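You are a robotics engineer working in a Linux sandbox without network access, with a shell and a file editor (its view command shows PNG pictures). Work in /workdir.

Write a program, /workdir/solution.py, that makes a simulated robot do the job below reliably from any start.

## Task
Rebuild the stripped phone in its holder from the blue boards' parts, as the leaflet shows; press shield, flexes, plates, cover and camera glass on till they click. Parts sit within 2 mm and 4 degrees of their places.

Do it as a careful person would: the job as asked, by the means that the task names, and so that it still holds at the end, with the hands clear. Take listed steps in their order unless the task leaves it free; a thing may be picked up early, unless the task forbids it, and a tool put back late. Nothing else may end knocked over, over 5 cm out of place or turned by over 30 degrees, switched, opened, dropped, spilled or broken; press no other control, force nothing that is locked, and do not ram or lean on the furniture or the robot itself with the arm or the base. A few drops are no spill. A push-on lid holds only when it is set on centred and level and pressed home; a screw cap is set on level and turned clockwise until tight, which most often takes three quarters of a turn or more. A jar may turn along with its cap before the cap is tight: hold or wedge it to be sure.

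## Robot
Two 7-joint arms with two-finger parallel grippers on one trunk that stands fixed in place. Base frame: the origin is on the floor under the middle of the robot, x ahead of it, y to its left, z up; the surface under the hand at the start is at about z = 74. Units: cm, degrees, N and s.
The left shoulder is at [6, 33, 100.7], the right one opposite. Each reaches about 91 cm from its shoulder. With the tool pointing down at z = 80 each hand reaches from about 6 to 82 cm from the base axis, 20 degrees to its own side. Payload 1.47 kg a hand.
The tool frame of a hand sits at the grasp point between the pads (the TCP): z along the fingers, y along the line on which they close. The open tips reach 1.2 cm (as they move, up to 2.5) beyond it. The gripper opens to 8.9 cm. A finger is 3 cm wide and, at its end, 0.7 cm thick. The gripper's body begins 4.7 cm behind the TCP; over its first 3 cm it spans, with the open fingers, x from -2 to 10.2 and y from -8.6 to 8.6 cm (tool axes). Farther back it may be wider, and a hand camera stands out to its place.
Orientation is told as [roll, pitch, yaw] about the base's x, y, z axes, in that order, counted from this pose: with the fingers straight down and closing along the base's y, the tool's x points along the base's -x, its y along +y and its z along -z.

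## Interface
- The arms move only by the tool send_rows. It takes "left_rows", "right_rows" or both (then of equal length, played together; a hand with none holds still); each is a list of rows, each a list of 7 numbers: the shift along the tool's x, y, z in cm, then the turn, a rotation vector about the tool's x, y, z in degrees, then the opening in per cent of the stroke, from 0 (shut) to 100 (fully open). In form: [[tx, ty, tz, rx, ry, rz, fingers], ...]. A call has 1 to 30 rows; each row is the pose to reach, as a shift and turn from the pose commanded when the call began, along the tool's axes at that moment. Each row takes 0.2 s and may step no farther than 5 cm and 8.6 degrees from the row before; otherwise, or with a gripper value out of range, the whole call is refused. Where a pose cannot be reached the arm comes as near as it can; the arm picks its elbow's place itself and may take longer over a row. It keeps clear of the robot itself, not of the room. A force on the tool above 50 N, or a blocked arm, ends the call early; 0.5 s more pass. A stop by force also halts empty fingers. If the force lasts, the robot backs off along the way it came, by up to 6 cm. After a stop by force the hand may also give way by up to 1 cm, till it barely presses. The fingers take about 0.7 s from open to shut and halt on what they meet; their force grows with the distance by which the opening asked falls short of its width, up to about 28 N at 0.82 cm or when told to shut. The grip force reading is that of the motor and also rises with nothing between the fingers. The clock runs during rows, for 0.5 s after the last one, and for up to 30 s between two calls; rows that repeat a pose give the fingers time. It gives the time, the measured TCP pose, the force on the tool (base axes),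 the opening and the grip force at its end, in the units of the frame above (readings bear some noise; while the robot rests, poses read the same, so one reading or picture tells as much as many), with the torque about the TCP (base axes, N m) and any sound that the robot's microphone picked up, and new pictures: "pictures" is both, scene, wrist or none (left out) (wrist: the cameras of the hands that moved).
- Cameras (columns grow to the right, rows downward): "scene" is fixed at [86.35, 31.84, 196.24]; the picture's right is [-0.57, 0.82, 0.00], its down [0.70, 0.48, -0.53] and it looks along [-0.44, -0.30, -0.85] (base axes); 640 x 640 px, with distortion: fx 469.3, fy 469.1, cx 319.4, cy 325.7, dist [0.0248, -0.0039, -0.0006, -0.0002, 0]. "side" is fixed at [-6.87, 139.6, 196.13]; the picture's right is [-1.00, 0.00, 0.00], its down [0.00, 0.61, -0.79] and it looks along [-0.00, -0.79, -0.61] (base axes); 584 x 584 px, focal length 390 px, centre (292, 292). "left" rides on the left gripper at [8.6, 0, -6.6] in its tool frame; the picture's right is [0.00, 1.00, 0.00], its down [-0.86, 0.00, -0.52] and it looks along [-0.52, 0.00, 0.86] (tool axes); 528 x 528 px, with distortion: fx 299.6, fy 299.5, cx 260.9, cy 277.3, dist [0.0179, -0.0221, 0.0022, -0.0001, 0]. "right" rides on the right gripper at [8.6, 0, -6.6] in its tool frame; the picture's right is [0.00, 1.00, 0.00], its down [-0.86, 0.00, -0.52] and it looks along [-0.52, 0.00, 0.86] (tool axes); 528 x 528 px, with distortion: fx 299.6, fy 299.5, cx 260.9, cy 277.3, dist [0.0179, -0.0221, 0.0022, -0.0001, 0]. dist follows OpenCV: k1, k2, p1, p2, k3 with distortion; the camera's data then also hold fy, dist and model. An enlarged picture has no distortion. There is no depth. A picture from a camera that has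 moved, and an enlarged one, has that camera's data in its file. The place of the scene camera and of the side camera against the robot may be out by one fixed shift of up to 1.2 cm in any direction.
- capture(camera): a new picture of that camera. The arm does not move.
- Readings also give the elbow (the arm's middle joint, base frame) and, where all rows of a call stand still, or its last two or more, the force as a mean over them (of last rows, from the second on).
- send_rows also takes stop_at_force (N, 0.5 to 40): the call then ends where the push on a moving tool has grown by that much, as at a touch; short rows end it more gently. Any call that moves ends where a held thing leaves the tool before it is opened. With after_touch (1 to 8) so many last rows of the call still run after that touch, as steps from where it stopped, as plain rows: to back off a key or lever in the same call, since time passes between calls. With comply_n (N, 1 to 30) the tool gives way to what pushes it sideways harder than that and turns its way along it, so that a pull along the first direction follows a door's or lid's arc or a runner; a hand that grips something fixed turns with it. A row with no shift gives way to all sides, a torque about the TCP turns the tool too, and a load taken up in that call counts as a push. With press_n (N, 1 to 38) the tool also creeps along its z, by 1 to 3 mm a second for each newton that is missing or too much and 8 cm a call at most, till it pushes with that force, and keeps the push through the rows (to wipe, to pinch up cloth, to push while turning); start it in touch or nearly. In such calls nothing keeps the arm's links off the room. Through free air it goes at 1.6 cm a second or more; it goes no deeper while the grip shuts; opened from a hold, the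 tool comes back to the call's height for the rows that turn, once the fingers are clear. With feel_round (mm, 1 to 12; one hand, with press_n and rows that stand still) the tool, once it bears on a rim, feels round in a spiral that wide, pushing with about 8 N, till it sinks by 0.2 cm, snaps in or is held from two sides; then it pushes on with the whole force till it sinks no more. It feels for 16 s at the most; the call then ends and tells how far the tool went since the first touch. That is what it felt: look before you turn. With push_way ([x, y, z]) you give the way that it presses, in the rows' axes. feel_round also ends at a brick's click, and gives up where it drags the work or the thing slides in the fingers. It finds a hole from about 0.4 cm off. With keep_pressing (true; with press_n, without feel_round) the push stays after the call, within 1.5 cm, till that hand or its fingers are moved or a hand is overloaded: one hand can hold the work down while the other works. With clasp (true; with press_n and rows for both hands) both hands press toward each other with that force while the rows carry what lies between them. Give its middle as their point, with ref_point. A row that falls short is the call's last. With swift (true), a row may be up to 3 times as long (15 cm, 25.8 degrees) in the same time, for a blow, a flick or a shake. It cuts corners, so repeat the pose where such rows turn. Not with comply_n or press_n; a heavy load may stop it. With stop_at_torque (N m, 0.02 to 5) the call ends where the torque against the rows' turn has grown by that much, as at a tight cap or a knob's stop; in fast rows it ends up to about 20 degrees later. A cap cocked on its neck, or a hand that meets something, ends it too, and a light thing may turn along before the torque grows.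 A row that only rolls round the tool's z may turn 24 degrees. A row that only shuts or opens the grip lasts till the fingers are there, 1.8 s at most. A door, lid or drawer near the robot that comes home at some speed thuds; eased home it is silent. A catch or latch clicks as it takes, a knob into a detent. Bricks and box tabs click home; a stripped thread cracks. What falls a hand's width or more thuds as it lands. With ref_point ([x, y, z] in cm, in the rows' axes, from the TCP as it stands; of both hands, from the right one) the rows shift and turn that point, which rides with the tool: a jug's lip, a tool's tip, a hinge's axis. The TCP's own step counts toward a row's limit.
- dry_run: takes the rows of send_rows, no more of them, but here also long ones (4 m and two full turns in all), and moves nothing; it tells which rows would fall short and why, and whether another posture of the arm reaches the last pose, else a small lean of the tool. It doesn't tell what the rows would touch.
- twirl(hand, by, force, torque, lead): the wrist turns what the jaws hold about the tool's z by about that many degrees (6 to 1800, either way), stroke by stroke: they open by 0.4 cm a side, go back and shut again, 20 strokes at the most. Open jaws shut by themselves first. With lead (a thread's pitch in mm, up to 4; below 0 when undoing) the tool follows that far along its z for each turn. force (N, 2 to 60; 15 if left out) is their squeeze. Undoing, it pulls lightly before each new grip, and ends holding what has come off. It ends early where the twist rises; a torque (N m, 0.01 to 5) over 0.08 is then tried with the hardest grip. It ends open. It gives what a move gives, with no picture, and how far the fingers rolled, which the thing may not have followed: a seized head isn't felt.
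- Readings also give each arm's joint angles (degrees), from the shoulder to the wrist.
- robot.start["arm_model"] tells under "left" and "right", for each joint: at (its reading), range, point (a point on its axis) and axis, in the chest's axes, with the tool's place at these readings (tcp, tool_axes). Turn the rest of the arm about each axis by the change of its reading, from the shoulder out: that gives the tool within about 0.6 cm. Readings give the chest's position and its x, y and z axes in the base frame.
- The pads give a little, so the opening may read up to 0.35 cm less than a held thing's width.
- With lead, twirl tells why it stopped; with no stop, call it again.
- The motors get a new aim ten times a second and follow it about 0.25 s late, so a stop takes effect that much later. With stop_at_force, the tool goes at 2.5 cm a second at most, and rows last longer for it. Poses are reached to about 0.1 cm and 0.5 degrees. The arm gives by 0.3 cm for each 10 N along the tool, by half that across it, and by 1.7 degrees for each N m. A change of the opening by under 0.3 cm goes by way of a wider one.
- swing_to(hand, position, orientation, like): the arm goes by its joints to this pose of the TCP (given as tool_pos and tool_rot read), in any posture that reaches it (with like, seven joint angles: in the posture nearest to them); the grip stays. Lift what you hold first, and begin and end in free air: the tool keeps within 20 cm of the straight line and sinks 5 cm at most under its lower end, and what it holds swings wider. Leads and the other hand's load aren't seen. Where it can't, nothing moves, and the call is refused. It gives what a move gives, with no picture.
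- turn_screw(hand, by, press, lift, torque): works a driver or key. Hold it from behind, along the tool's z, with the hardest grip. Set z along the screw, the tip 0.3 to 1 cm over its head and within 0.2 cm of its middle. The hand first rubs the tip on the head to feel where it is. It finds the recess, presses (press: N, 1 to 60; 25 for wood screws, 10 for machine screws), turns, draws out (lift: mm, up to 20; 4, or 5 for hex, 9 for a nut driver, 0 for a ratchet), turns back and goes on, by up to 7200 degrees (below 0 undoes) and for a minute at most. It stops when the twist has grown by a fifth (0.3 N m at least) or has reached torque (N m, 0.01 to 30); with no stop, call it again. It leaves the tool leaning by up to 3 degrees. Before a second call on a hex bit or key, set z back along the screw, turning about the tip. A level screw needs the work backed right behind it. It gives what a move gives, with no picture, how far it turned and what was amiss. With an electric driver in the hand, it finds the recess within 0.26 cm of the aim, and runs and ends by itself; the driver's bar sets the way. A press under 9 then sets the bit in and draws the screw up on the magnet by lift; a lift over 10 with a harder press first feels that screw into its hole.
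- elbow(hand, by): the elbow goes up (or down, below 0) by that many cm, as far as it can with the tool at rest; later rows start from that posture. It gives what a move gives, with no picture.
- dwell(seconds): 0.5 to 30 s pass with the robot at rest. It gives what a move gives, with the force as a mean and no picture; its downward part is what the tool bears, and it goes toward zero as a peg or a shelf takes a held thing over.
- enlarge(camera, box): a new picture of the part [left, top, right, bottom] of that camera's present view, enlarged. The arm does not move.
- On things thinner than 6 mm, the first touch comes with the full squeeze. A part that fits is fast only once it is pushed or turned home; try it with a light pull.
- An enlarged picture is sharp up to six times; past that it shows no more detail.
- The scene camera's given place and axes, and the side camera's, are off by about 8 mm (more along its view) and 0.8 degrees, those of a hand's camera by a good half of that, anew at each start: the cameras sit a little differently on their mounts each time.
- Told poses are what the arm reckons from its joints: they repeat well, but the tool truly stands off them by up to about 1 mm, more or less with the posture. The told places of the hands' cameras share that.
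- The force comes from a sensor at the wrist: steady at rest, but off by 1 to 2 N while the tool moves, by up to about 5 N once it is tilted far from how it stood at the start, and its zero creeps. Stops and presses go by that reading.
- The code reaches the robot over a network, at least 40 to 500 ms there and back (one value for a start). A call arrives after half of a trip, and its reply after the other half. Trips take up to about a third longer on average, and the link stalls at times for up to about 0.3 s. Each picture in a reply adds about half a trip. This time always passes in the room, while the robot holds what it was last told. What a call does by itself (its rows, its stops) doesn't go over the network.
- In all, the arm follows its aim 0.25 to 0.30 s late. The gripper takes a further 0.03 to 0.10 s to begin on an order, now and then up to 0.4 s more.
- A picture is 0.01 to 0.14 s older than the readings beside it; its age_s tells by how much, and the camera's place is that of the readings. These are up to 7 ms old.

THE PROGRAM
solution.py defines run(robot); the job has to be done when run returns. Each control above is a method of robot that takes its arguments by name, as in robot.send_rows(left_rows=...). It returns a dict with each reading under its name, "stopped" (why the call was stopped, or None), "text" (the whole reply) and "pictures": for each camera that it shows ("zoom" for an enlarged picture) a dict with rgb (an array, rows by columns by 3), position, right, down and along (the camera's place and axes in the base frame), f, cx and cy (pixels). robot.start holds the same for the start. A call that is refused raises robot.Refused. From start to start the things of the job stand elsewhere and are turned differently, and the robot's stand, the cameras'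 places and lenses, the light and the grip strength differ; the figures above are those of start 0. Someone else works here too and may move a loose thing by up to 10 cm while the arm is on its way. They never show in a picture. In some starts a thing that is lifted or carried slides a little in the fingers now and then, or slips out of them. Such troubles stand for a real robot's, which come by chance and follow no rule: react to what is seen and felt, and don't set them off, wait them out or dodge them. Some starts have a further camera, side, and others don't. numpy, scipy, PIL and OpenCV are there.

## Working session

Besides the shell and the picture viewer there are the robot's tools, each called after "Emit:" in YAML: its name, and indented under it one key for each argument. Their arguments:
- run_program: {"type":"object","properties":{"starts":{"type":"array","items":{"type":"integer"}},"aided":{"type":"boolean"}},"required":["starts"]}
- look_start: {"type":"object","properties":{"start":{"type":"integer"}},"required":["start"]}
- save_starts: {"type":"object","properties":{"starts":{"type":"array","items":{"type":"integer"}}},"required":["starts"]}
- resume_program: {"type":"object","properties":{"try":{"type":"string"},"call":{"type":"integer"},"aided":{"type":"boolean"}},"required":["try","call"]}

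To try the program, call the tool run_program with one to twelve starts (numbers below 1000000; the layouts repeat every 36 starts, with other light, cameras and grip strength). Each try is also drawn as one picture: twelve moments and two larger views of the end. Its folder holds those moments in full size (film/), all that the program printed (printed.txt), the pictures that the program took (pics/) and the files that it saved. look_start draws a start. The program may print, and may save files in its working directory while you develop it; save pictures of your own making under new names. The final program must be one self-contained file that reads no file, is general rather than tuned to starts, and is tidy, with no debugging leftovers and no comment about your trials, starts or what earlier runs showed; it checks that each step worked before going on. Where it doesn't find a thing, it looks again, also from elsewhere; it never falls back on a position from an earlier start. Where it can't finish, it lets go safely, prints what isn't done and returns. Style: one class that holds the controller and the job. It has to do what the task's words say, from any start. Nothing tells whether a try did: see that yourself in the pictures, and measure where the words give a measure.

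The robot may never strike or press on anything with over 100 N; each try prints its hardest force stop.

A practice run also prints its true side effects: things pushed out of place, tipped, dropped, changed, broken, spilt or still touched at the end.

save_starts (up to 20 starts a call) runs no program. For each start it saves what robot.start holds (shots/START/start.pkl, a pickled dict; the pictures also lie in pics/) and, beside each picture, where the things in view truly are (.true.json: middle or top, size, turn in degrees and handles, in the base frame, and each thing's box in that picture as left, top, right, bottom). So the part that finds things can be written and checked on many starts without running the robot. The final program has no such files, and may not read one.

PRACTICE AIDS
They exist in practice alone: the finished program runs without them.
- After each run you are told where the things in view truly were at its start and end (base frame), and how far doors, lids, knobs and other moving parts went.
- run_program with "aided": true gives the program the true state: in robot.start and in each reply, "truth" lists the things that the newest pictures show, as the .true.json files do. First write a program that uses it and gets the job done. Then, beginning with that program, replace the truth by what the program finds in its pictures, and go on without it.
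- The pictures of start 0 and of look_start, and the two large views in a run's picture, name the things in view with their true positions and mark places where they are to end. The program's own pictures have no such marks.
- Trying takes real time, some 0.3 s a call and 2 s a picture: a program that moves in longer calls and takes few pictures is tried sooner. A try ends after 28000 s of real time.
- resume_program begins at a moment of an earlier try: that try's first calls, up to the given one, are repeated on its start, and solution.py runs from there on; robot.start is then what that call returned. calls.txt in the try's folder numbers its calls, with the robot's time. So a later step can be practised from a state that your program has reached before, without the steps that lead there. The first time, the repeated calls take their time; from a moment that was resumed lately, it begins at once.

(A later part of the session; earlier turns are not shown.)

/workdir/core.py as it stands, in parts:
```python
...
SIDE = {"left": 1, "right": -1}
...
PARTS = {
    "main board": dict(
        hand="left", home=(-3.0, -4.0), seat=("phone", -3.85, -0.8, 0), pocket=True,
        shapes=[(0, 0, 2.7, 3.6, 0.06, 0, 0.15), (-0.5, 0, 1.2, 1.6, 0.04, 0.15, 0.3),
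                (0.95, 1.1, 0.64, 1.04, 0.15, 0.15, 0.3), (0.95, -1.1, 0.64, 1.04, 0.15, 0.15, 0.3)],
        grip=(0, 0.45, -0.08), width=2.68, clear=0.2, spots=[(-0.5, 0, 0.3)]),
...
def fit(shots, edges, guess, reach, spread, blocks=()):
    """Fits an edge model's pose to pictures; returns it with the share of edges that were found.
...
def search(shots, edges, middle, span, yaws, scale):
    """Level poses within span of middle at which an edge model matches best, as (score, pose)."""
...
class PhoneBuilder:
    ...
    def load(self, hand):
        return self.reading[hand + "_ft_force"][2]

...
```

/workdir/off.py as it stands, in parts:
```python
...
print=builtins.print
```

```bash
cd /workdir && cat off.py; cat > tmp/pz.py <<'E'
exec(open('/workdir/off.py').read())
import re,glob,sys
names=list(PARTS); rows=[]; runs=sorted(glob.glob('/workdir/runs/028_*'))+sorted(glob.glob('/workdir/runs/024_*'))
for r in runs:
    row=[]; sg=[]
    txt=open(r+'/log.txt').read()
    for n in names:
        m=re.search(r'== '+n+r':.*?J \[([^]]*)\][^\n]*\n  fit (f\d+_\S+) q',txt,re.S)
        if not m: row.append(np.nan); sg.append(' '); continue
        ss,edges,guess,reach,spread,blocks,pose,q=pickle.load(open(f'{r}/{m.group(2)}.pkl','rb'))
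        shots=[Record(**{**s,'image':np.sqrt(s['image'].astype('f4')/255)}) for s in ss]
        p=pose
        for _ in range(2): p,q=fit(shots,edges,p,(0,0,0,0,0,0),(.3,.3,.5,0,0,1))
        row.append(p[2,3]-pose[2,3]); J=np.array(m.group(1).split(),float); sg.append('+' if J[5]>0 else '-')
    rows.append((row,sg))
A=np.array([r for r,s in rows]); med=np.nanmedian(A,0)
for h in SIDE:
    idx=[i for i,n in enumerate(names) if PARTS[n]['hand']==h]
    print(h,[names[i] for i in idx]); print(' bias',med[idx].round(2))
    for r,(row,sg) in zip(runs,rows): print(r[-7:],' '.join(f'{row[i]-med[i]:6.2f}{sg[i]}' for i in idx))
E
python3 tmp/pz.py
```

```text
# offline helpers
import sys,os,glob; sys.path.insert(0,'/workdir')
exec(open('/workdir/core.py').read()); STATE=''; exec(open('/workdir/dev.py').read())
def loadfit(pat):
    f=sorted(glob.glob('/workdir/runs/'+pat+'.pkl'))[0] if not os.path.exists(pat) else pat
    ss,*rest=pickle.load(open(f,'rb'))
    return ([Record(**{**s,'image':np.sqrt(s['image'].astype('f4')/255)}) for s in ss],*rest)
def oldshot(r,n,fix):
    p=pickle.load(open(f'/workdir/runs/{r}_start0/{n}.pkl','rb'))
    return Record(image=np.sqrt(p['rgb'].astype('f4')/255),blocks=[],camera=PhoneBuilder.camera_of(p)@frame(*fix),dist=p.get('dist',np.zeros(5)),focal=np.array([p['f'],p.get('fy',p['f'])]),centre=np.array([p['cx'],p['cy']]))
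def rect(sh,pose,w,h,res,z=0):
    g=np.dstack(np.meshgrid(np.arange(-w/2,w/2,1/res),np.arange(h/2,-h/2,-1/res),[z])); return sample(sh.image,project(sh,apply(pose,g)))
def peaks(sh,pose,z,axis,span,at,half,thr=.012):
    s=np.arange(span[0],span[1],.004); t=np.linspace(at-half,at+half,15); g=np.zeros((15,len(s),3)); g[...,axis]=s; g[...,1-axis]=t[:,None]; g[...,2]=z
    p=sample(sh.image,project(sh,apply(pose,g))).mean(0); d=gaussian_filter1d(p,1.5,axis=0,order=1)*2.5; m=np.linalg.norm(d,axis=1)
    return ' '.join(f'{s[i]:.3f}({np.sign(d[i].sum())*m[i]*100:+.0f})' for i in range(2,len(s)-2) if m[i]==m[max(i-3,0):i+4].max() and m[i]>thr)
SHORT=dict(zip(PARTS,'board dock front ear wide main motor jack speaker battery shield coil bflex long dplate bplate cover glass'.split()))

print=builtins.print
  fit f001_ q=0.96 d=[0.    0.002 0.029 0.    0.    0.009] at [71.902 23.795 75.433] -87.17
  fit f002_ q=0.96 d=[0.    0.    0.    0.    0.    0.001] at [71.902 23.795 75.434] -87.17
  fit f003_ q=0.95 d=[-0.001  0.006  0.054  0.     0.     0.018] at [64.965 25.025 75.448] -83.01
  fit f004_ q=0.95 d=[-0.  0.  0.  0.  0.  0.] at [64.965 25.025 75.449] -83.01
  fit f005_ q=0.98 d=[-0.002  0.001  0.092  0.     0.     0.027] at [ 64.521 -10.108  75.385] -103.65
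  fit f006_ q=0.98 d=[-0.     0.     0.001  0.     0.     0.002] at [ 64.521 -10.108  75.386] -103.65
  fit f007_ q=1.00 d=[ 0.001  0.005  0.076  0.     0.    -0.069] at [57.923 21.122 75.471] -83.06
  fit f008_ q=1.00 d=[ 0.     0.     0.003  0.     0.    -0.021] at [57.923 21.122 75.474] -83.08
  fit f009_ q=1.00 d=[-0.    -0.008 -0.076  0.     0.    -0.029] at [57.369 25.262 75.319] -83.06
  fit f010_ q=1.00 d=[ 0.    -0.    -0.002  0.     0.    -0.006] at [57.369 25.262 75.317] -83.07
  fit f011_ q=1.00 d=[-0.003 -0.012 -0.179  0.     0.     0.393] at [62.259 17.434 75.215] -82.72
  fit f012_ q=1.00 d=[-0.    -0.    -0.005  0.     0.     0.145] at [62.259 17.434 75.211] -82.58
  fit f013_ q=1.00 d=[ 0.    -0.011 -0.286  0.     0.    -0.152] at [58.396 16.959 75.109] -82.86
  fit f014_ q=1.00 d=[-0.    -0.    -0.007  0.     0.    -0.049] at [58.396 16.959 75.102] -82.91
  fit f015_ q=1.00 d=[ 0.004 -0.012 -0.268  0.     0.     0.   ] at [ 62.119 -19.625  75.025] -103.89
  fit f016_ q=1.00 d=[ 0.   -0.   -0.01  0.    0.    0.  ] at [ 62.119 -19.625  75.015] -103.89
  fit f017_ q=1.00 d=[-0.003  0.006  0.135  0.     0.    -0.088] at [ 61.201 -23.51   75.428] -104.27
  fit f018_ q=1.00 d=[-0.     0.     0.004  0.     0.    -0.02 ] at [ 61.201 -23.51   75.432] -104.29
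  fit f019_ q=1.00 d=[-0.     0.003  0.085  0.     0.     0.008] at [ 63.209 -15.346  75.378] -103.59
  fit f020_ q=1.00 d=[-0.     0.     0.001  0.     0.     0.   ] at [ 63.209 -15.346  75.379] -103.59
  fit f021_ q=0.95 d=[0.    0.    0.003 0.    0.    0.   ] at [ 69.982 -12.951  75.296] -103.86
  fit f022_ q=0.95 d=[0. 0. 0. 0. 0. 0.] at [ 69.982 -12.951  75.296] -103.86
  fit f023_ q=1.00 d=[ 0.    -0.006 -0.062  0.     0.    -0.02 ] at [66.487 19.146 75.332] -83.00
  fit f024_ q=1.00 d=[ 0.    -0.    -0.001  0.     0.    -0.001] at [66.487 19.146 75.332] -83.00
  fit f025_ q=1.00 d=[-0.     0.001  0.017  0.     0.    -0.025] at [ 66.844 -22.668  75.31 ] -104.04
  fit f026_ q=1.00 d=[-0.     0.     0.     0.     0.    -0.006] at [ 66.844 -22.668  75.31 ] -104.05
  fit f027_ q=1.00 d=[-0.001  0.006  0.119  0.     0.     0.009] at [ 71.582 -24.439  75.412] -103.96
  fit f028_ q=1.00 d=[-0.     0.     0.001  0.     0.    -0.   ] at [ 71.582 -24.439  75.413] -103.96
  fit f029_ q=1.00 d=[-0.003  0.006  0.071  0.     0.    -0.001] at [ 75.232 -15.467  75.364] -103.95
  fit f030_ q=1.00 d=[-0.  0.  0.  0.  0. -0.] at [ 75.232 -15.467  75.364] -103.95
  fit f031_ q=0.91 d=[ 0.002  0.002  0.024  0.     0.    -0.014] at [73.707 19.426 75.419] -83.19
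  fit f032_ q=0.91 d=[-0.     0.     0.     0.     0.    -0.001] at [73.707 19.426 75.419] -83.19
  fit f033_ q=0.99 d=[-0.    -0.001 -0.018  0.     0.     0.   ] at [72.02  25.118 75.377] -83.11
  fit f034_ q=0.99 d=[-0. -0. -0.  0.  0. -0.] at [72.02  25.118 75.377] -83.11
  fit f035_ q=0.99 d=[-0.001  0.001  0.01   0.     0.     0.009] at [ 82.201 -21.307  75.303] -103.96
  fit f036_ q=0.99 d=[-0.  0.  0.  0.  0.  0.] at [ 82.201 -21.307  75.303] -103.96
  fit f037_ q=0.90 d=[-0.003 -0.014 -0.144  0.     0.     0.249] at [79.701 23.74  75.251] -83.45
  fit f038_ q=0.90 d=[-0.    -0.    -0.001  0.     0.     0.016] at [79.701 23.74  75.25 ] -83.43
  fit f039_ q=0.92 d=[-0.001  0.007  0.06   0.     0.     0.019] at [67.422 29.16  75.354] -84.22
  fit f040_ q=0.92 d=[-0.     0.     0.     0.     0.     0.001] at [67.422 29.16  75.354] -84.22
  fit f041_ q=0.90 d=[-0.002  0.     0.066  0.     0.    -0.036] at [60.413 -5.137 75.34 ] -111.21
  fit f042_ q=0.89 d=[-0.    -0.     0.003  0.     0.    -0.001] at [60.413 -5.137 75.343] -111.21
  fit f043_ q=1.00 d=[-0.001  0.006  0.075  0.     0.    -0.007] at [60.284 25.408 75.368] -84.13
  fit f044_ q=1.00 d=[-0.     0.     0.002  0.     0.    -0.   ] at [60.284 25.408 75.371] -84.13
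  fit f045_ q=1.00 d=[ 0.001 -0.009 -0.092  0.     0.     0.001] at [59.824 29.6   75.201] -84.14
  fit f046_ q=1.00 d=[-0.    -0.    -0.001  0.     0.     0.   ] at [59.824 29.6   75.2  ] -84.14
  fit f047_ q=1.00 d=[ 0.009 -0.042 -0.546  0.     0.    -0.401] at [64.524 21.628 74.748] -84.16
  fit f048_ q=1.00 d=[ 0.    -0.001 -0.013  0.     0.    -0.111] at [64.523 21.627 74.734] -84.27
  fit f049_ q=1.00 d=[ 0.005 -0.015 -0.354  0.     0.    -0.037] at [60.695 21.219 74.939] -83.80
  fit f050_ q=1.00 d=[ 0.    -0.    -0.006  0.     0.    -0.011] at [60.694 21.218 74.933] -83.81
  fit f051_ q=1.00 d=[ 0.008 -0.015 -0.38   0.     0.     0.   ] at [ 56.767 -14.249  74.895] -111.49
  fit f052_ q=1.00 d=[ 0.    -0.001 -0.015  0.     0.     0.   ] at [ 56.766 -14.25   74.88 ] -111.49
  fit f053_ q=0.88 d=[-0.006  0.003  0.141  0.     0.     0.134] at [ 55.341 -17.985  75.416] -111.37
  fit f054_ q=0.88 d=[-0.     0.     0.008  0.     0.     0.044] at [ 55.342 -17.984  75.424] -111.32
  fit f055_ q=1.00 d=[-0.001  0.002  0.083  0.     0.     0.012] at [ 58.406 -10.174  75.358] -111.15
  fit f056_ q=1.00 d=[-0.     0.     0.001  0.     0.     0.002] at [ 58.406 -10.174  75.359] -111.15
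  fit f057_ q=0.93 d=[-0.003 -0.007 -0.041  0.     0.     0.051] at [65.434 -8.663 75.234] -111.40
  fit f058_ q=0.93 d=[-0.    -0.    -0.     0.     0.    -0.003] at [65.434 -8.663 75.234] -111.40
  fit f059_ q=1.00 d=[ 0.    -0.003 -0.03   0.     0.    -0.001] at [68.834 23.284 75.264] -84.13
  fit f060_ q=1.00 d=[-0.    -0.    -0.     0.     0.     0.001] at [68.834 23.284 75.263] -84.13
  fit f061_ q=0.92 d=[ 0.001 -0.002 -0.029  0.     0.     0.018] at [ 61.062 -17.876  75.246] -111.60
  fit f062_ q=0.92 d=[ 0.    -0.    -0.     0.     0.     0.004] at [ 61.062 -17.876  75.246] -111.59
  fit f063_ q=1.00 d=[-0.005  0.008  0.214  0.     0.     0.004] at [ 65.494 -20.247  75.489] -111.61
  fit f064_ q=1.00 d=[-0.     0.     0.003  0.     0.     0.   ] at [ 65.494 -20.247  75.492] -111.61
  fit f065_ q=1.00 d=[-0.002  0.005  0.058  0.     0.    -0.   ] at [ 70.315 -11.865  75.333] -111.60
  fit f066_ q=1.00 d=[-0.  0.  0.  0.  0.  0.] at [ 70.315 -11.865  75.333] -111.60
  fit f067_ q=0.91 d=[ 0.001  0.003  0.035  0.     0.    -0.023] at [76.074 23.432 75.329] -84.28
  fit f068_ q=0.91 d=[-0.     0.     0.     0.     0.    -0.001] at [76.074 23.432 75.329] -84.28
  fit f069_ q=0.99 d=[ 0.    -0.005 -0.042  0.     0.    -0.03 ] at [74.461 29.099 75.252] -84.23
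  fit f070_ q=0.99 d=[ 0.    -0.    -0.     0.     0.    -0.001] at [74.461 29.099 75.252] -84.23
  fit f071_ q=1.00 d=[ 0.002 -0.001 -0.018  0.     0.    -0.017] at [ 76.486 -18.575  75.257] -111.57
  fit f072_ q=1.00 d=[ 0. -0. -0.  0.  0. -0.] at [ 76.486 -18.575  75.257] -111.57
  fit f073_ q=0.84 d=[ 0.002 -0.007 -0.095  0.     0.     0.015] at [82.16  27.674 75.199] -84.00
  fit f074_ q=0.84 d=[ 0.    -0.    -0.001  0.     0.     0.001] at [82.16  27.674 75.198] -84.00
  fit f075_ q=0.99 d=[-0.     0.002  0.028  0.     0.    -0.007] at [65.259 31.218 75.315] -87.94
  fit f076_ q=0.99 d=[-0.  0.  0.  0.  0.  0.] at [65.259 31.218 75.315] -87.94
  fit f077_ q=0.99 d=[0.002 0.009 0.135 0.    0.    0.101] at [52.781 -9.498 75.501] -97.26
  fit f078_ q=0.99 d=[0.    0.    0.002 0.    0.    0.006] at [52.781 -9.499 75.503] -97.26
  fit f079_ q=1.00 d=[ 0.     0.002  0.048  0.     0.    -0.007] at [57.871 27.947 75.334] -87.78
  fit f080_ q=1.00 d=[-0.     0.     0.002  0.     0.    -0.001] at [57.871 27.947 75.336] -87.78
  fit f081_ q=1.00 d=[-0.    -0.006 -0.108  0.     0.    -0.034] at [57.725 32.166 75.178] -88.01
  fit f082_ q=1.00 d=[ 0.    -0.    -0.002  0.     0.    -0.007] at [57.725 32.166 75.176] -88.02
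  fit f083_ q=1.00 d=[ 0.002 -0.019 -0.589  0.     0.    -0.123] at [61.869 23.901 74.698] -87.97
  fit f084_ q=1.00 d=[ 0.    -0.    -0.012  0.     0.    -0.023] at [61.869 23.901 74.686] -88.00
  fit f085_ q=1.00 d=[ 0.001  0.001 -0.472  0.     0.    -0.11 ] at [58.023 23.75  74.815] -87.89
  fit f086_ q=1.00 d=[ 0.     0.    -0.009  0.     0.    -0.025] at [58.023 23.75  74.807] -87.92
  fit f087_ q=1.00 d=[-0.003 -0.006 -0.075  0.     0.     0.   ] at [ 51.368 -19.187  75.291] -97.68
  fit f088_ q=1.00 d=[-0.    -0.    -0.004  0.     0.     0.   ] at [ 51.368 -19.187  75.287] -97.68
  fit f089_ q=1.00 d=[ 0.004  0.013  0.151  0.     0.    -0.073] at [ 50.838 -23.174  75.517] -98.28
  fit f090_ q=1.00 d=[ 0.     0.001  0.005  0.     0.    -0.021] at [ 50.839 -23.175  75.522] -98.30
  fit f091_ q=0.99 d=[0.003 0.005 0.074 0.    0.    0.048] at [ 52.012 -14.842  75.44 ] -97.12
  fit f092_ q=0.99 d=[0.    0.    0.001 0.    0.    0.006] at [ 52.012 -14.842  75.441] -97.11
  fit f093_ q=0.91 d=[-0.015 -0.009 -0.063  0.     0.    -0.048] at [ 58.464 -11.716  75.303] -97.47
  fit f094_ q=0.91 d=[-0.003 -0.    -0.012  0.     0.    -0.061] at [ 58.464 -11.713  75.291] -97.53
  fit f095_ q=1.00 d=[ 0.    -0.003 -0.058  0.     0.    -0.019] at [66.273 25.25  75.229] -87.91
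  fit f096_ q=1.00 d=[-0.    -0.    -0.     0.     0.    -0.002] at [66.273 25.25  75.229] -87.91
  fit f097_ q=1.00 d=[-0.001 -0.002 -0.021  0.     0.     0.012] at [ 56.381 -21.74   75.345] -97.62
  fit f098_ q=1.00 d=[ 0.    -0.    -0.     0.     0.     0.002] at [ 56.381 -21.74   75.345] -97.62
  fit f099_ q=1.00 d=[0.002 0.006 0.077 0.    0.    0.01 ] at [ 61.27  -23.001  75.443] -97.57
  fit f100_ q=1.00 d=[0.    0.    0.001 0.    0.    0.001] at [ 61.27  -23.001  75.444] -97.57
  fit f101_ q=1.00 d=[ 0.001  0.008  0.07   0.     0.    -0.002] at [ 63.926 -13.712  75.436] -97.69
  fit f102_ q=1.00 d=[0. 0. 0. 0. 0. 0.] at [ 63.926 -13.712  75.436] -97.69
  fit f103_ q=0.91 d=[-0.001 -0.001 -0.024  0.     0.     0.007] at [73.472 24.935 75.263] -88.04
  fit f104_ q=0.91 d=[ 0. -0. -0.  0.  0.  0.] at [73.472 24.935 75.263] -88.04
  fit f105_ q=0.99 d=[-0.001 -0.003 -0.056  0.     0.    -0.009] at [72.278 30.677 75.23 ] -87.98
  fit f106_ q=0.99 d=[ 0. -0. -0.  0.  0. -0.] at [72.278 30.677 75.23 ] -87.98
  fit f107_ q=0.99 d=[-0.006  0.008  0.117  0.     0.     0.062] at [ 71.597 -18.911  75.483] -97.65
  fit f108_ q=0.99 d=[0.    0.    0.    0.    0.    0.001] at [ 71.597 -18.911  75.483] -97.65
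  fit f109_ q=0.99 d=[ 0.008 -0.009 -0.238  0.     0.     0.013] at [79.823 28.774 75.049] -87.79
  fit f110_ q=0.99 d=[ 0.    -0.    -0.001  0.     0.     0.001] at [79.823 28.774 75.047] -87.79
  fit f111_ q=0.99 d=[-0.001  0.003  0.039  0.     0.     0.003] at [66.378 29.611 75.412] -84.07
  fit f112_ q=0.99 d=[ 0.  0.  0.  0.  0. -0.] at [66.378 29.611 75.412] -84.07
  fit f113_ q=0.94 d=[-0.002 -0.     0.052  0.     0.     0.069] at [ 54.564 -11.37   75.277] -88.78
  fit f114_ q=0.94 d=[ 0.    -0.     0.001  0.     0.     0.006] at [ 54.564 -11.37   75.277] -88.78
  fit f115_ q=1.00 d=[-0.001  0.006  0.099  0.     0.    -0.015] at [59.226 25.81  75.472] -84.03
  fit f116_ q=1.00 d=[-0.     0.     0.004  0.     0.    -0.012] at [59.226 25.81  75.476] -84.04
  fit f117_ q=1.00 d=[ 0.001 -0.011 -0.158  0.     0.     0.1  ] at [58.751 30.016 75.215] -83.81
  fit f118_ q=1.00 d=[ 0.    -0.    -0.004  0.     0.     0.026] at [58.751 30.016 75.212] -83.78
  fit f119_ q=1.00 d=[ 0.01  -0.027 -0.535  0.     0.    -0.113] at [63.517 22.058 74.839] -84.14
  fit f120_ q=1.00 d=[ 0.    -0.001 -0.013  0.     0.    -0.032] at [63.516 22.057 74.825] -84.17
  fit f121_ q=1.00 d=[ 0.004 -0.007 -0.421  0.     0.    -0.224] at [59.635 21.631 74.952] -84.02
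  fit f122_ q=1.00 d=[ 0.    -0.    -0.007  0.     0.    -0.053] at [59.635 21.631 74.945] -84.07
  fit f123_ q=1.00 d=[-0.005 -0.006 -0.477  0.     0.     0.   ] at [ 54.734 -21.143  74.747] -89.08
  fit f124_ q=1.00 d=[-0.    -0.    -0.023  0.     0.     0.   ] at [ 54.734 -21.143  74.725] -89.08
  fit f125_ q=0.86 d=[0.    0.004 0.204 0.    0.    0.278] at [ 54.82  -25.129  75.429] -88.27
  fit f126_ q=0.86 d=[-0.     0.     0.01   0.     0.     0.089] at [ 54.821 -25.129  75.439] -88.19
  fit f127_ q=1.00 d=[0.001 0.    0.039 0.    0.    0.032] at [ 54.681 -16.761  75.263] -88.63
  fit f128_ q=1.00 d=[0.    0.    0.    0.    0.    0.004] at [ 54.681 -16.761  75.264] -88.63
  fit f129_ q=0.95 d=[-0.003 -0.003 -0.03   0.     0.     0.036] at [ 60.603 -12.684  75.194] -88.84
  fit f130_ q=0.95 d=[-0. -0. -0.  0.  0.  0.] at [ 60.603 -12.684  75.194] -88.84
  fit f131_ q=1.00 d=[ 0.001 -0.008 -0.118  0.     0.    -0.011] at [67.79  23.738 75.255] -84.00
  fit f132_ q=1.00 d=[ 0. -0. -0.  0.  0. -0.] at [67.79  23.738 75.255] -84.00
  fit f133_ q=1.00 d=[-0.    -0.001 -0.05   0.     0.     0.038] at [ 60.051 -22.839  75.175] -88.89
  fit f134_ q=1.00 d=[ 0.    -0.    -0.     0.     0.     0.007] at [ 60.051 -22.839  75.174] -88.89
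  fit f135_ q=1.00 d=[0.001 0.001 0.062 0.    0.    0.009] at [ 65.075 -23.343  75.286] -88.92
  fit f136_ q=1.00 d=[0.    0.    0.001 0.    0.    0.   ] at [ 65.075 -23.343  75.287] -88.92
  fit f137_ q=1.00 d=[-0.    -0.001 -0.02   0.     0.     0.001] at [ 66.3   -13.742  75.205] -88.89
  fit f138_ q=1.00 d=[-0.  0.  0.  0.  0.  0.] at [ 66.3   -13.742  75.205] -88.89
  fit f139_ q=0.91 d=[-0.    -0.    -0.003  0.     0.    -0.008] at [74.984 23.927 75.371] -84.12
  fit f140_ q=0.91 d=[ 0.  0. -0.  0.  0. -0.] at [74.984 23.927 75.371] -84.12
< truncated lines 160-467 >
... 0.     0.     0.003] at [80.105 27.617 75.06 ] -91.09
  fit f449_ q=0.98 d=[-0.001  0.003  0.043  0.     0.    -0.012] at [69.35  26.826 75.357] -89.15
  fit f450_ q=0.98 d=[-0.     0.     0.     0.     0.    -0.001] at [69.35  26.826 75.357] -89.15
  fit f451_ q=0.94 d=[-0.003  0.001  0.064  0.     0.     0.054] at [57.385 -8.889 75.316] -102.96
  fit f452_ q=0.94 d=[-0.     0.     0.001  0.     0.     0.004] at [57.385 -8.889 75.317] -102.95
  fit f453_ q=1.00 d=[-0.     0.002  0.038  0.     0.     0.018] at [61.894 23.724 75.352] -88.92
  fit f454_ q=1.00 d=[-0.     0.     0.001  0.     0.     0.005] at [61.894 23.724 75.353] -88.92
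  fit f455_ q=1.00 d=[ 0.001 -0.016 -0.228  0.     0.    -0.105] at [61.816 27.949 75.086] -89.36
  fit f456_ q=1.00 d=[ 0.    -0.    -0.005  0.     0.    -0.018] at [61.816 27.949 75.081] -89.37
  fit f457_ q=1.00 d=[ 0.006 -0.027 -0.518  0.     0.     0.02 ] at [65.816 19.582 74.796] -89.00
  fit f458_ q=1.00 d=[ 0.    -0.001 -0.01   0.     0.     0.007] at [65.815 19.582 74.786] -88.99
  fit f459_ q=1.00 d=[ 0.004 -0.005 -0.431  0.     0.    -0.076] at [61.931 19.56  74.883] -89.10
  fit f460_ q=1.00 d=[ 0.    -0.    -0.006  0.     0.    -0.014] at [61.931 19.56  74.876] -89.11
  fit f461_ q=1.00 d=[ 0.006 -0.014 -0.421  0.     0.     0.   ] at [ 55.123 -18.435  74.832] -103.17
  fit f462_ q=1.00 d=[ 0.    -0.001 -0.017  0.     0.     0.   ] at [ 55.123 -18.435  74.814] -103.17
  fit f463_ q=0.86 d=[-0.003  0.006  0.154  0.     0.     0.236] at [ 54.252 -22.34   75.407] -102.45
  fit f464_ q=0.86 d=[-0.     0.     0.007  0.     0.     0.066] at [ 54.252 -22.34   75.413] -102.38
  fit f465_ q=1.00 d=[-0.     0.002  0.075  0.     0.     0.01 ] at [ 56.17  -14.143  75.327] -102.89
  fit f466_ q=1.00 d=[ 0.     0.     0.001  0.     0.    -0.   ] at [ 56.17  -14.143  75.328] -102.89
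  fit f467_ q=0.94 d=[-0.003 -0.005 -0.034  0.     0.     0.017] at [ 62.908 -11.64   75.219] -103.12
  fit f468_ q=0.94 d=[-0.    -0.    -0.     0.     0.    -0.001] at [ 62.908 -11.64   75.219] -103.12
  fit f469_ q=1.00 d=[ 0.    -0.001 -0.014  0.     0.    -0.005] at [70.209 20.844 75.3  ] -89.07
  fit f470_ q=1.00 d=[ 0. -0. -0.  0.  0. -0.] at [70.209 20.844 75.3  ] -89.07
  fit f471_ q=0.89 d=[ 0.001 -0.002 -0.03   0.     0.     0.014] at [ 59.883 -21.407  75.222] -103.27
  fit f472_ q=0.89 d=[ 0.    -0.    -0.     0.     0.     0.004] at [ 59.883 -21.407  75.222] -103.26
  fit f473_ q=1.00 d=[-0.001  0.004  0.109  0.     0.    -0.001] at [ 64.612 -23.11   75.361] -103.22
  fit f474_ q=1.00 d=[-0.     0.     0.001  0.     0.     0.   ] at [ 64.612 -23.11   75.362] -103.22
  fit f475_ q=1.00 d=[-0.001  0.002  0.028  0.     0.     0.001] at [ 68.203 -14.097  75.28 ] -103.25
  fit f476_ q=1.00 d=[0. 0. 0. 0. 0. 0.] at [ 68.203 -14.097  75.28 ] -103.25
  fit f477_ q=0.91 d=[-0.    -0.001 -0.017  0.     0.    -0.011] at [77.403 20.361 75.297] -89.32
  fit f478_ q=0.91 d=[ 0. -0. -0.  0.  0. -0.] at [77.403 20.361 75.297] -89.32
  fit f479_ q=0.99 d=[ 0.001 -0.006 -0.072  0.     0.    -0.036] at [76.359 26.15  75.242] -89.22
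  fit f480_ q=0.99 d=[ 0.    -0.    -0.     0.     0.    -0.001] at [76.359 26.15  75.242] -89.22
  fit f481_ q=0.98 d=[ 0.005 -0.004 -0.067  0.     0.    -0.037] at [ 75.247 -19.895  75.185] -103.28
  fit f482_ q=0.98 d=[ 0. -0. -0.  0.  0. -0.] at [ 75.247 -19.895  75.185] -103.28
  fit f483_ q=0.91 d=[ 0.009 -0.008 -0.174  0.     0.    -0.004] at [83.854 24.032 75.141] -89.09
  fit f484_ q=0.91 d=[ 0.    -0.    -0.001  0.     0.    -0.   ] at [83.854 24.032 75.139] -89.09
  fit f485_ q=0.92 d=[-0.001  0.003  0.038  0.     0.    -0.01 ] at [67.239 21.561 75.331] -87.43
  fit f486_ q=0.92 d=[-0.     0.     0.     0.     0.    -0.001] at [67.239 21.561 75.331] -87.44
  fit f487_ q=1.00 d=[-0.     0.002  0.025  0.     0.    -0.01 ] at [ 61.413 -14.05   75.358] -104.13
  fit f488_ q=1.00 d=[-0.     0.     0.     0.     0.    -0.001] at [ 61.413 -14.05   75.358] -104.13
  fit f489_ q=1.00 d=[-0.001  0.004  0.106  0.     0.    -0.014] at [59.913 18.214 75.4  ] -87.36
  fit f490_ q=1.00 d=[-0.     0.     0.003  0.     0.    -0.005] at [59.913 18.214 75.403] -87.36
  fit f491_ q=1.00 d=[ 0.002 -0.008 -0.108  0.     0.    -0.066] at [59.681 22.414 75.185] -87.58
  fit f492_ q=1.00 d=[ 0.    -0.    -0.002  0.     0.    -0.014] at [59.68  22.413 75.183] -87.59
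  fit f493_ q=1.00 d=[ 0.008 -0.02  -0.535  0.     0.    -0.032] at [63.985 14.211 74.759] -87.30
  fit f494_ q=1.00 d=[ 0.    -0.    -0.012  0.     0.    -0.003] at [63.984 14.211 74.747] -87.31
  fit f495_ q=1.00 d=[ 0.007 -0.001 -0.4    0.     0.    -0.147] at [60.079 14.02  74.894] -87.24
  fit f496_ q=1.00 d=[ 0.    -0.    -0.007  0.     0.    -0.042] at [60.079 14.02  74.887] -87.28
  fit f497_ q=1.00 d=[ 0.006 -0.029 -0.335  0.     0.     0.   ] at [ 58.984 -23.576  74.998] -104.03
  fit f498_ q=1.00 d=[ 0.    -0.001 -0.015  0.     0.     0.   ] at [ 58.983 -23.576  74.983] -104.03
  fit f499_ q=0.99 d=[0.    0.001 0.023 0.    0.    0.002] at [57.823 29.22  75.347] -82.29
  fit f500_ q=0.99 d=[-0.  0.  0.  0.  0.  0.] at [57.823 29.22  75.347] -82.29
  fit f501_ q=1.00 d=[-0.     0.001  0.04   0.     0.     0.018] at [ 55.19  -17.865  75.352] -65.44
  fit f502_ q=1.00 d=[0.    0.    0.    0.    0.    0.001] at [ 55.19  -17.865  75.353] -65.44
  fit f503_ q=1.00 d=[ 0.     0.003  0.101  0.     0.    -0.01 ] at [50.774 25.214 75.426] -82.31
  fit f504_ q=1.00 d=[-0.     0.     0.003  0.     0.    -0.004] at [50.775 25.215 75.429] -82.32
  fit f505_ q=1.00 d=[ 0.001 -0.01  -0.234  0.     0.    -0.012] at [50.215 29.401 75.091] -82.31
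  fit f506_ q=1.00 d=[ 0.    -0.    -0.006  0.     0.    -0.002] at [50.215 29.4   75.085] -82.32
  fit f507_ q=1.00 d=[-0.    -0.012 -0.516  0.     0.    -0.031] at [55.187 21.554 74.808] -82.03
  fit f508_ q=1.00 d=[-0.    -0.    -0.01   0.     0.    -0.013] at [55.187 21.554 74.797] -82.04
  fit f509_ q=1.00 d=[-0.     0.002 -0.457  0.     0.    -0.054] at [51.331 21.076 74.868] -82.06
  fit f510_ q=1.00 d=[-0.     0.    -0.006  0.     0.    -0.013] at [51.331 21.076 74.862] -82.08
  fit f511_ q=1.00 d=[ 0.003 -0.017 -0.399  0.     0.     0.   ] at [ 59.2   -26.806  74.913] -65.79
  fit f512_ q=1.00 d=[ 0.    -0.001 -0.015  0.     0.     0.   ] at [ 59.199 -26.806  74.898] -65.79
  fit f513_ q=1.00 d=[-0.003  0.006  0.125  0.     0.    -0.079] at [ 60.861 -30.443  75.438] -66.34
  fit f514_ q=1.00 d=[-0.     0.     0.004  0.     0.    -0.017] at [ 60.861 -30.443  75.442] -66.35
  fit f515_ q=1.00 d=[0.    0.002 0.061 0.    0.    0.026] at [ 57.408 -22.801  75.373] -65.40
  fit f516_ q=1.00 d=[-0.     0.     0.001  0.     0.     0.003] at [ 57.408 -22.801  75.374] -65.39
  fit f517_ q=0.94 d=[-0.003 -0.005 -0.031  0.     0.     0.014] at [ 61.229 -16.695  75.281] -65.50
  fit f518_ q=0.94 d=[-0. -0. -0.  0.  0.  0.] at [ 61.229 -16.695  75.281] -65.50
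  fit f519_ q=1.00 d=[ 0.    -0.001 -0.018  0.     0.    -0.008] at [59.397 23.354 75.306] -82.37
  fit f520_ q=1.00 d=[ 0.     0.    -0.     0.     0.    -0.002] at [59.397 23.354 75.306] -82.37
  fit f521_ q=0.97 d=[ 0.    -0.    -0.002  0.     0.     0.019] at [ 64.798 -26.262  75.31 ] -65.69
  fit f522_ q=0.97 d=[-0.    -0.    -0.     0.     0.     0.004] at [ 64.798 -26.262  75.31 ] -65.68
  fit f523_ q=1.00 d=[-0.001  0.006  0.137  0.     0.     0.007] at [ 69.588 -24.718  75.449] -65.60
  fit f524_ q=1.00 d=[-0.     0.     0.001  0.     0.    -0.   ] at [ 69.588 -24.718  75.45 ] -65.60
  fit f525_ q=1.00 d=[-0.001  0.004  0.042  0.     0.     0.001] at [ 66.912 -15.427  75.354] -65.65
  fit f526_ q=1.00 d=[ 0.  0.  0.  0.  0. -0.] at [ 66.912 -15.427  75.354] -65.65
  fit f527_ q=0.91 d=[-0.001 -0.001 -0.021  0.     0.    -0.006] at [66.633 23.719 75.304] -82.33
  fit f528_ q=0.91 d=[-0. -0. -0.  0.  0. -0.] at [66.633 23.719 75.304] -82.33
  fit f529_ q=0.99 d=[-0.001 -0.003 -0.095  0.     0.     0.002] at [64.848 29.364 75.23 ] -82.35
  fit f530_ q=0.99 d=[ 0. -0. -0.  0.  0.  0.] at [64.848 29.364 75.229] -82.35
  fit f531_ q=0.99 d=[ 0.006 -0.006 -0.073  0.     0.    -0.041] at [ 76.049 -15.682  75.239] -65.63
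  fit f532_ q=0.99 d=[ 0. -0. -0.  0.  0. -0.] at [ 76.049 -15.682  75.239] -65.63
  fit f533_ q=0.98 d=[0.001 0.005 0.076 0.    0.    0.016] at [62.017 18.407 75.47 ] -79.89
  fit f534_ q=0.98 d=[0. 0. 0. 0. 0. 0.] at [62.017 18.407 75.47 ] -79.89
  fit f535_ q=0.98 d=[-0.002  0.006  0.061  0.     0.     0.02 ] at [ 55.373 -22.265  75.346] -85.99
  fit f536_ q=0.98 d=[-0.     0.     0.001  0.     0.     0.002] at [ 55.373 -22.265  75.347] -85.98
  fit f537_ q=1.00 d=[0.001 0.005 0.107 0.    0.    0.03 ] at [55.125 14.083 75.5  ] -79.92
  fit f538_ q=1.00 d=[0.    0.    0.003 0.    0.    0.01 ] at [55.125 14.083 75.503] -79.91
  fit f539_ q=1.00 d=[-0.001 -0.007 -0.089  0.     0.     0.014] at [54.366 18.215 75.304] -80.03
  fit f540_ q=1.00 d=[-0.    -0.    -0.013  0.     0.     0.042] at [54.366 18.215 75.291] -79.98
  fit f541_ q=1.00 d=[-0.007 -0.019 -0.412  0.     0.    -0.032] at [59.722 10.657 74.982] -80.29
  fit f542_ q=1.00 d=[-0.    -0.    -0.01   0.     0.    -0.007] at [59.721 10.657 74.972] -80.29
  fit f543_ q=1.00 d=[-0.005 -0.005 -0.399  0.     0.    -0.009] at [55.851  9.957 74.994] -79.91
  fit f544_ q=1.00 d=[-0.    -0.    -0.006  0.     0.     0.   ] at [55.851  9.957 74.988] -79.91
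  fit f545_ q=1.00 d=[ 0.006 -0.022 -0.211  0.     0.     0.   ] at [ 56.051 -32.026  75.075] -85.91
  fit f546_ q=1.00 d=[ 0.    -0.001 -0.008  0.     0.     0.   ] at [ 56.05  -32.026  75.067] -85.91
  fit f547_ q=1.00 d=[-0.01   0.028  0.226  0.     0.    -0.2  ] at [ 56.404 -36.002  75.512] -86.37
  fit f548_ q=1.00 d=[-0.     0.002  0.012  0.     0.    -0.069] at [ 56.406 -36.001  75.523] -86.44
  fit f549_ q=0.96 d=[-0.001  0.005  0.048  0.     0.     0.076] at [ 55.78  -27.684  75.333] -85.40
  fit f550_ q=0.96 d=[-0.     0.     0.001  0.     0.     0.01 ] at [ 55.78  -27.684  75.334] -85.39
  fit f551_ q=0.94 d=[-0.001 -0.002 -0.014  0.     0.    -0.006] at [ 61.446 -23.236  75.272] -85.84
  fit f552_ q=0.94 d=[-0. -0. -0.  0.  0. -0.] at [ 61.446 -23.236  75.272] -85.84
  fit f553_ q=1.00 d=[0.    0.    0.006 0.    0.    0.014] at [63.836 12.625 75.399] -79.85
  fit f554_ q=1.00 d=[-0.  0.  0.  0.  0.  0.] at [63.836 12.625 75.399] -79.85
  fit f555_ q=1.00 d=[-0.     0.002  0.015  0.     0.     0.006] at [ 61.497 -33.45   75.3  ] -85.87
  fit f556_ q=1.00 d=[0.    0.    0.    0.    0.    0.001] at [ 61.497 -33.45   75.3  ] -85.87
  fit f557_ q=1.00 d=[-0.004  0.014  0.135  0.     0.     0.017] at [ 66.548 -33.67   75.42 ] -85.87
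  fit f558_ q=1.00 d=[-0.     0.     0.002  0.     0.     0.002] at [ 66.548 -33.67   75.422] -85.86
  fit f559_ q=1.00 d=[-0.001  0.007  0.043  0.     0.    -0.   ] at [ 67.242 -24.024  75.329] -85.90
  fit f560_ q=1.00 d=[ 0.  0.  0.  0.  0. -0.] at [ 67.242 -24.024  75.329] -85.90
  fit f561_ q=0.92 d=[0.001 0.001 0.017 0.    0.    0.008] at [71.012 13.334 75.411] -79.94
  fit f562_ q=0.92 d=[0. 0. 0. 0. 0. 0.] at [71.012 13.334 75.411] -79.94
  fit f563_ q=0.99 d=[-0.001 -0.001 -0.024  0.     0.    -0.027] at [69.031 18.866 75.369] -79.92
  fit f564_ q=0.99 d=[ 0.    -0.    -0.     0.     0.    -0.001] at [69.031 18.866 75.369] -79.92
  fit f565_ q=0.93 d=[-0.004  0.005  0.048  0.     0.     0.009] at [ 75.703 -27.376  75.333] -85.78
  fit f566_ q=0.93 d=[ 0. -0.  0.  0.  0.  0.] at [ 75.703 -27.376  75.333] -85.78
  fit f567_ q=0.86 d=[-0.002 -0.007 -0.161  0.     0.    -0.066] at [76.75  18.048 75.232] -79.87
  fit f568_ q=0.86 d=[-0.    -0.    -0.001  0.     0.    -0.003] at [76.75  18.048 75.231] -79.87
left ['main board', 'front camera', 'ear speaker', 'wide camera', 'main camera', 'chip shield', 'dock plate', 'board plate', 'camera glass']
 bias [ 0.04  0.1  -0.12 -0.53 -0.42 -0.04 -0.   -0.04 -0.16]
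start64  -0.01-    nan     nan     nan     nan     nan     nan     nan     nan 
start65   0.01-  -0.02-   0.05-   0.34-   0.12-  -0.02-   0.03-   0.02-   0.02+
start66   0.02-  -0.03-   0.03-  -0.03-   0.06-   0.01-   0.04-   0.00-   0.07+
start67  -0.01-  -0.05-   0.01-  -0.07-  -0.06-  -0.01-  -0.02-  -0.01-  -0.08-
start68  -0.00-   0.00-  -0.04-  -0.02-  -0.01-  -0.07-  -0.00-   0.01-   0.00+
start69   0.00-  -0.04-  -0.00-   0.15-   0.14-   0.00-  -0.02-   0.02-  -0.07+
start70   0.00-   0.03-   0.00-   0.03-   0.03-   0.02-  -0.02+  -0.02-   0.01+
start71  -0.01-   0.00-   0.02-   0.10-   0.10-   0.01-   0.03-   0.01-   0.01-
start72   0.00-   0.07-   0.04-   0.08-  -0.04-   0.04-   0.03-  -0.03-   0.03+
start73  -0.01-  -0.03-  -0.27-  -0.10-  -0.06-  -0.11-   0.00-  -0.02-  -0.06+
start74   0.03-   0.03-   0.01-  -0.03-  -0.07-  -0.00-   0.01-   0.00-  -0.02-
start75   0.03-   0.02-  -0.09-   0.00-   0.04-  -0.01-   0.07-   0.02-   0.04-
start37  -0.05-  -0.01-  -0.17-  -0.05-  -0.07-    nan     nan     nan     nan 
start42  -0.01-  -0.05-  -0.07-   0.03-   0.00-  -0.01-  -0.01-  -0.05-  -0.05-
start59   0.00-  -0.06-  -0.11-  -0.00-  -0.02-   0.03-  -0.01+  -0.03-  -0.01+
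start60  -0.00-   0.01-   0.01-  -0.02-   0.01-    nan     nan     nan     nan 
start61  -0.02-   0.00-  -0.11-   0.00-  -0.05-   0.03-  -0.02-  -0.05-    nan 
start63   0.04-   0.01-   0.02-   0.11-   0.01-   0.05-   0.02+   0.02-  -0.00+
right ['dock board', 'coin motor', 'headphone jack', 'speaker box', 'battery', 'charging coil', 'battery flex', 'long flex', 'back cover']
 bias [ 0.06 -0.35  0.16  0.07 -0.03 -0.01  0.11  0.04 -0.03]
start64    nan     nan     nan     nan     nan     nan     nan     nan     nan 
start65   0.03+   0.07-  -0.02-   0.02+   0.03+   0.02-   0.01-   0.03+   0.04+
start66   0.01+  -0.04+  -0.01+   0.02+  -0.01+  -0.02+   0.11+   0.01+   0.01+
start67   0.07-   0.27-   0.00-   0.01-  -0.04-  -0.01-  -0.03-   0.03-   0.15+
start68  -0.01-  -0.15-   0.06-  -0.03-   0.00-  -0.04-  -0.05-  -0.06-  -0.20-
start69  -0.02-   0.20-   0.06-   0.01-   0.01-   0.00-   0.04-   0.00-   0.05+
start70  -0.03-  -0.01-  -0.00-  -0.03-  -0.02-  -0.04-  -0.03-  -0.05-  -0.12-
start71  -0.03-   0.00-   0.00-  -0.01-   0.02-   0.00-  -0.01-   0.00-  -0.06-
start72   0.01-   0.05-   0.02-   0.01-   0.02-   0.02-  -0.01-   0.01-   0.02+
start73   0.07+  -0.08+  -0.09+  -0.04+  -0.08+  -0.06+  -0.05+  -0.07+  -0.18+
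start74   0.03-   0.03-  -0.02-   0.02-   0.03-   0.02-   0.00-   0.02-   0.00-
start75  -0.01-  -0.06-   0.03-   0.00-   0.01-   0.01-   0.07-  -0.00-  -0.06-
start37   0.01+  -0.04+    nan     nan     nan     nan     nan     nan     nan 
start42  -0.04-   0.05-  -0.03-  -0.06-  -0.04-  -0.07-  -0.07-  -0.03-   0.01-
start59   0.00+  -0.09-   0.01-   0.01-  -0.00+  -0.02-   0.00-  -0.02+  -0.04+
start60  -0.04+   0.00-    nan     nan     nan     nan     nan     nan     nan 
start61  -0.02-  -0.06-  -0.03-  -0.01-  -0.00-   0.01-   0.03-  -0.00-  -0.04-
start63   0.00-   0.13-   0.08-  -0.02-   0.02-   0.02-   0.03-   0.00-   0.08-
```

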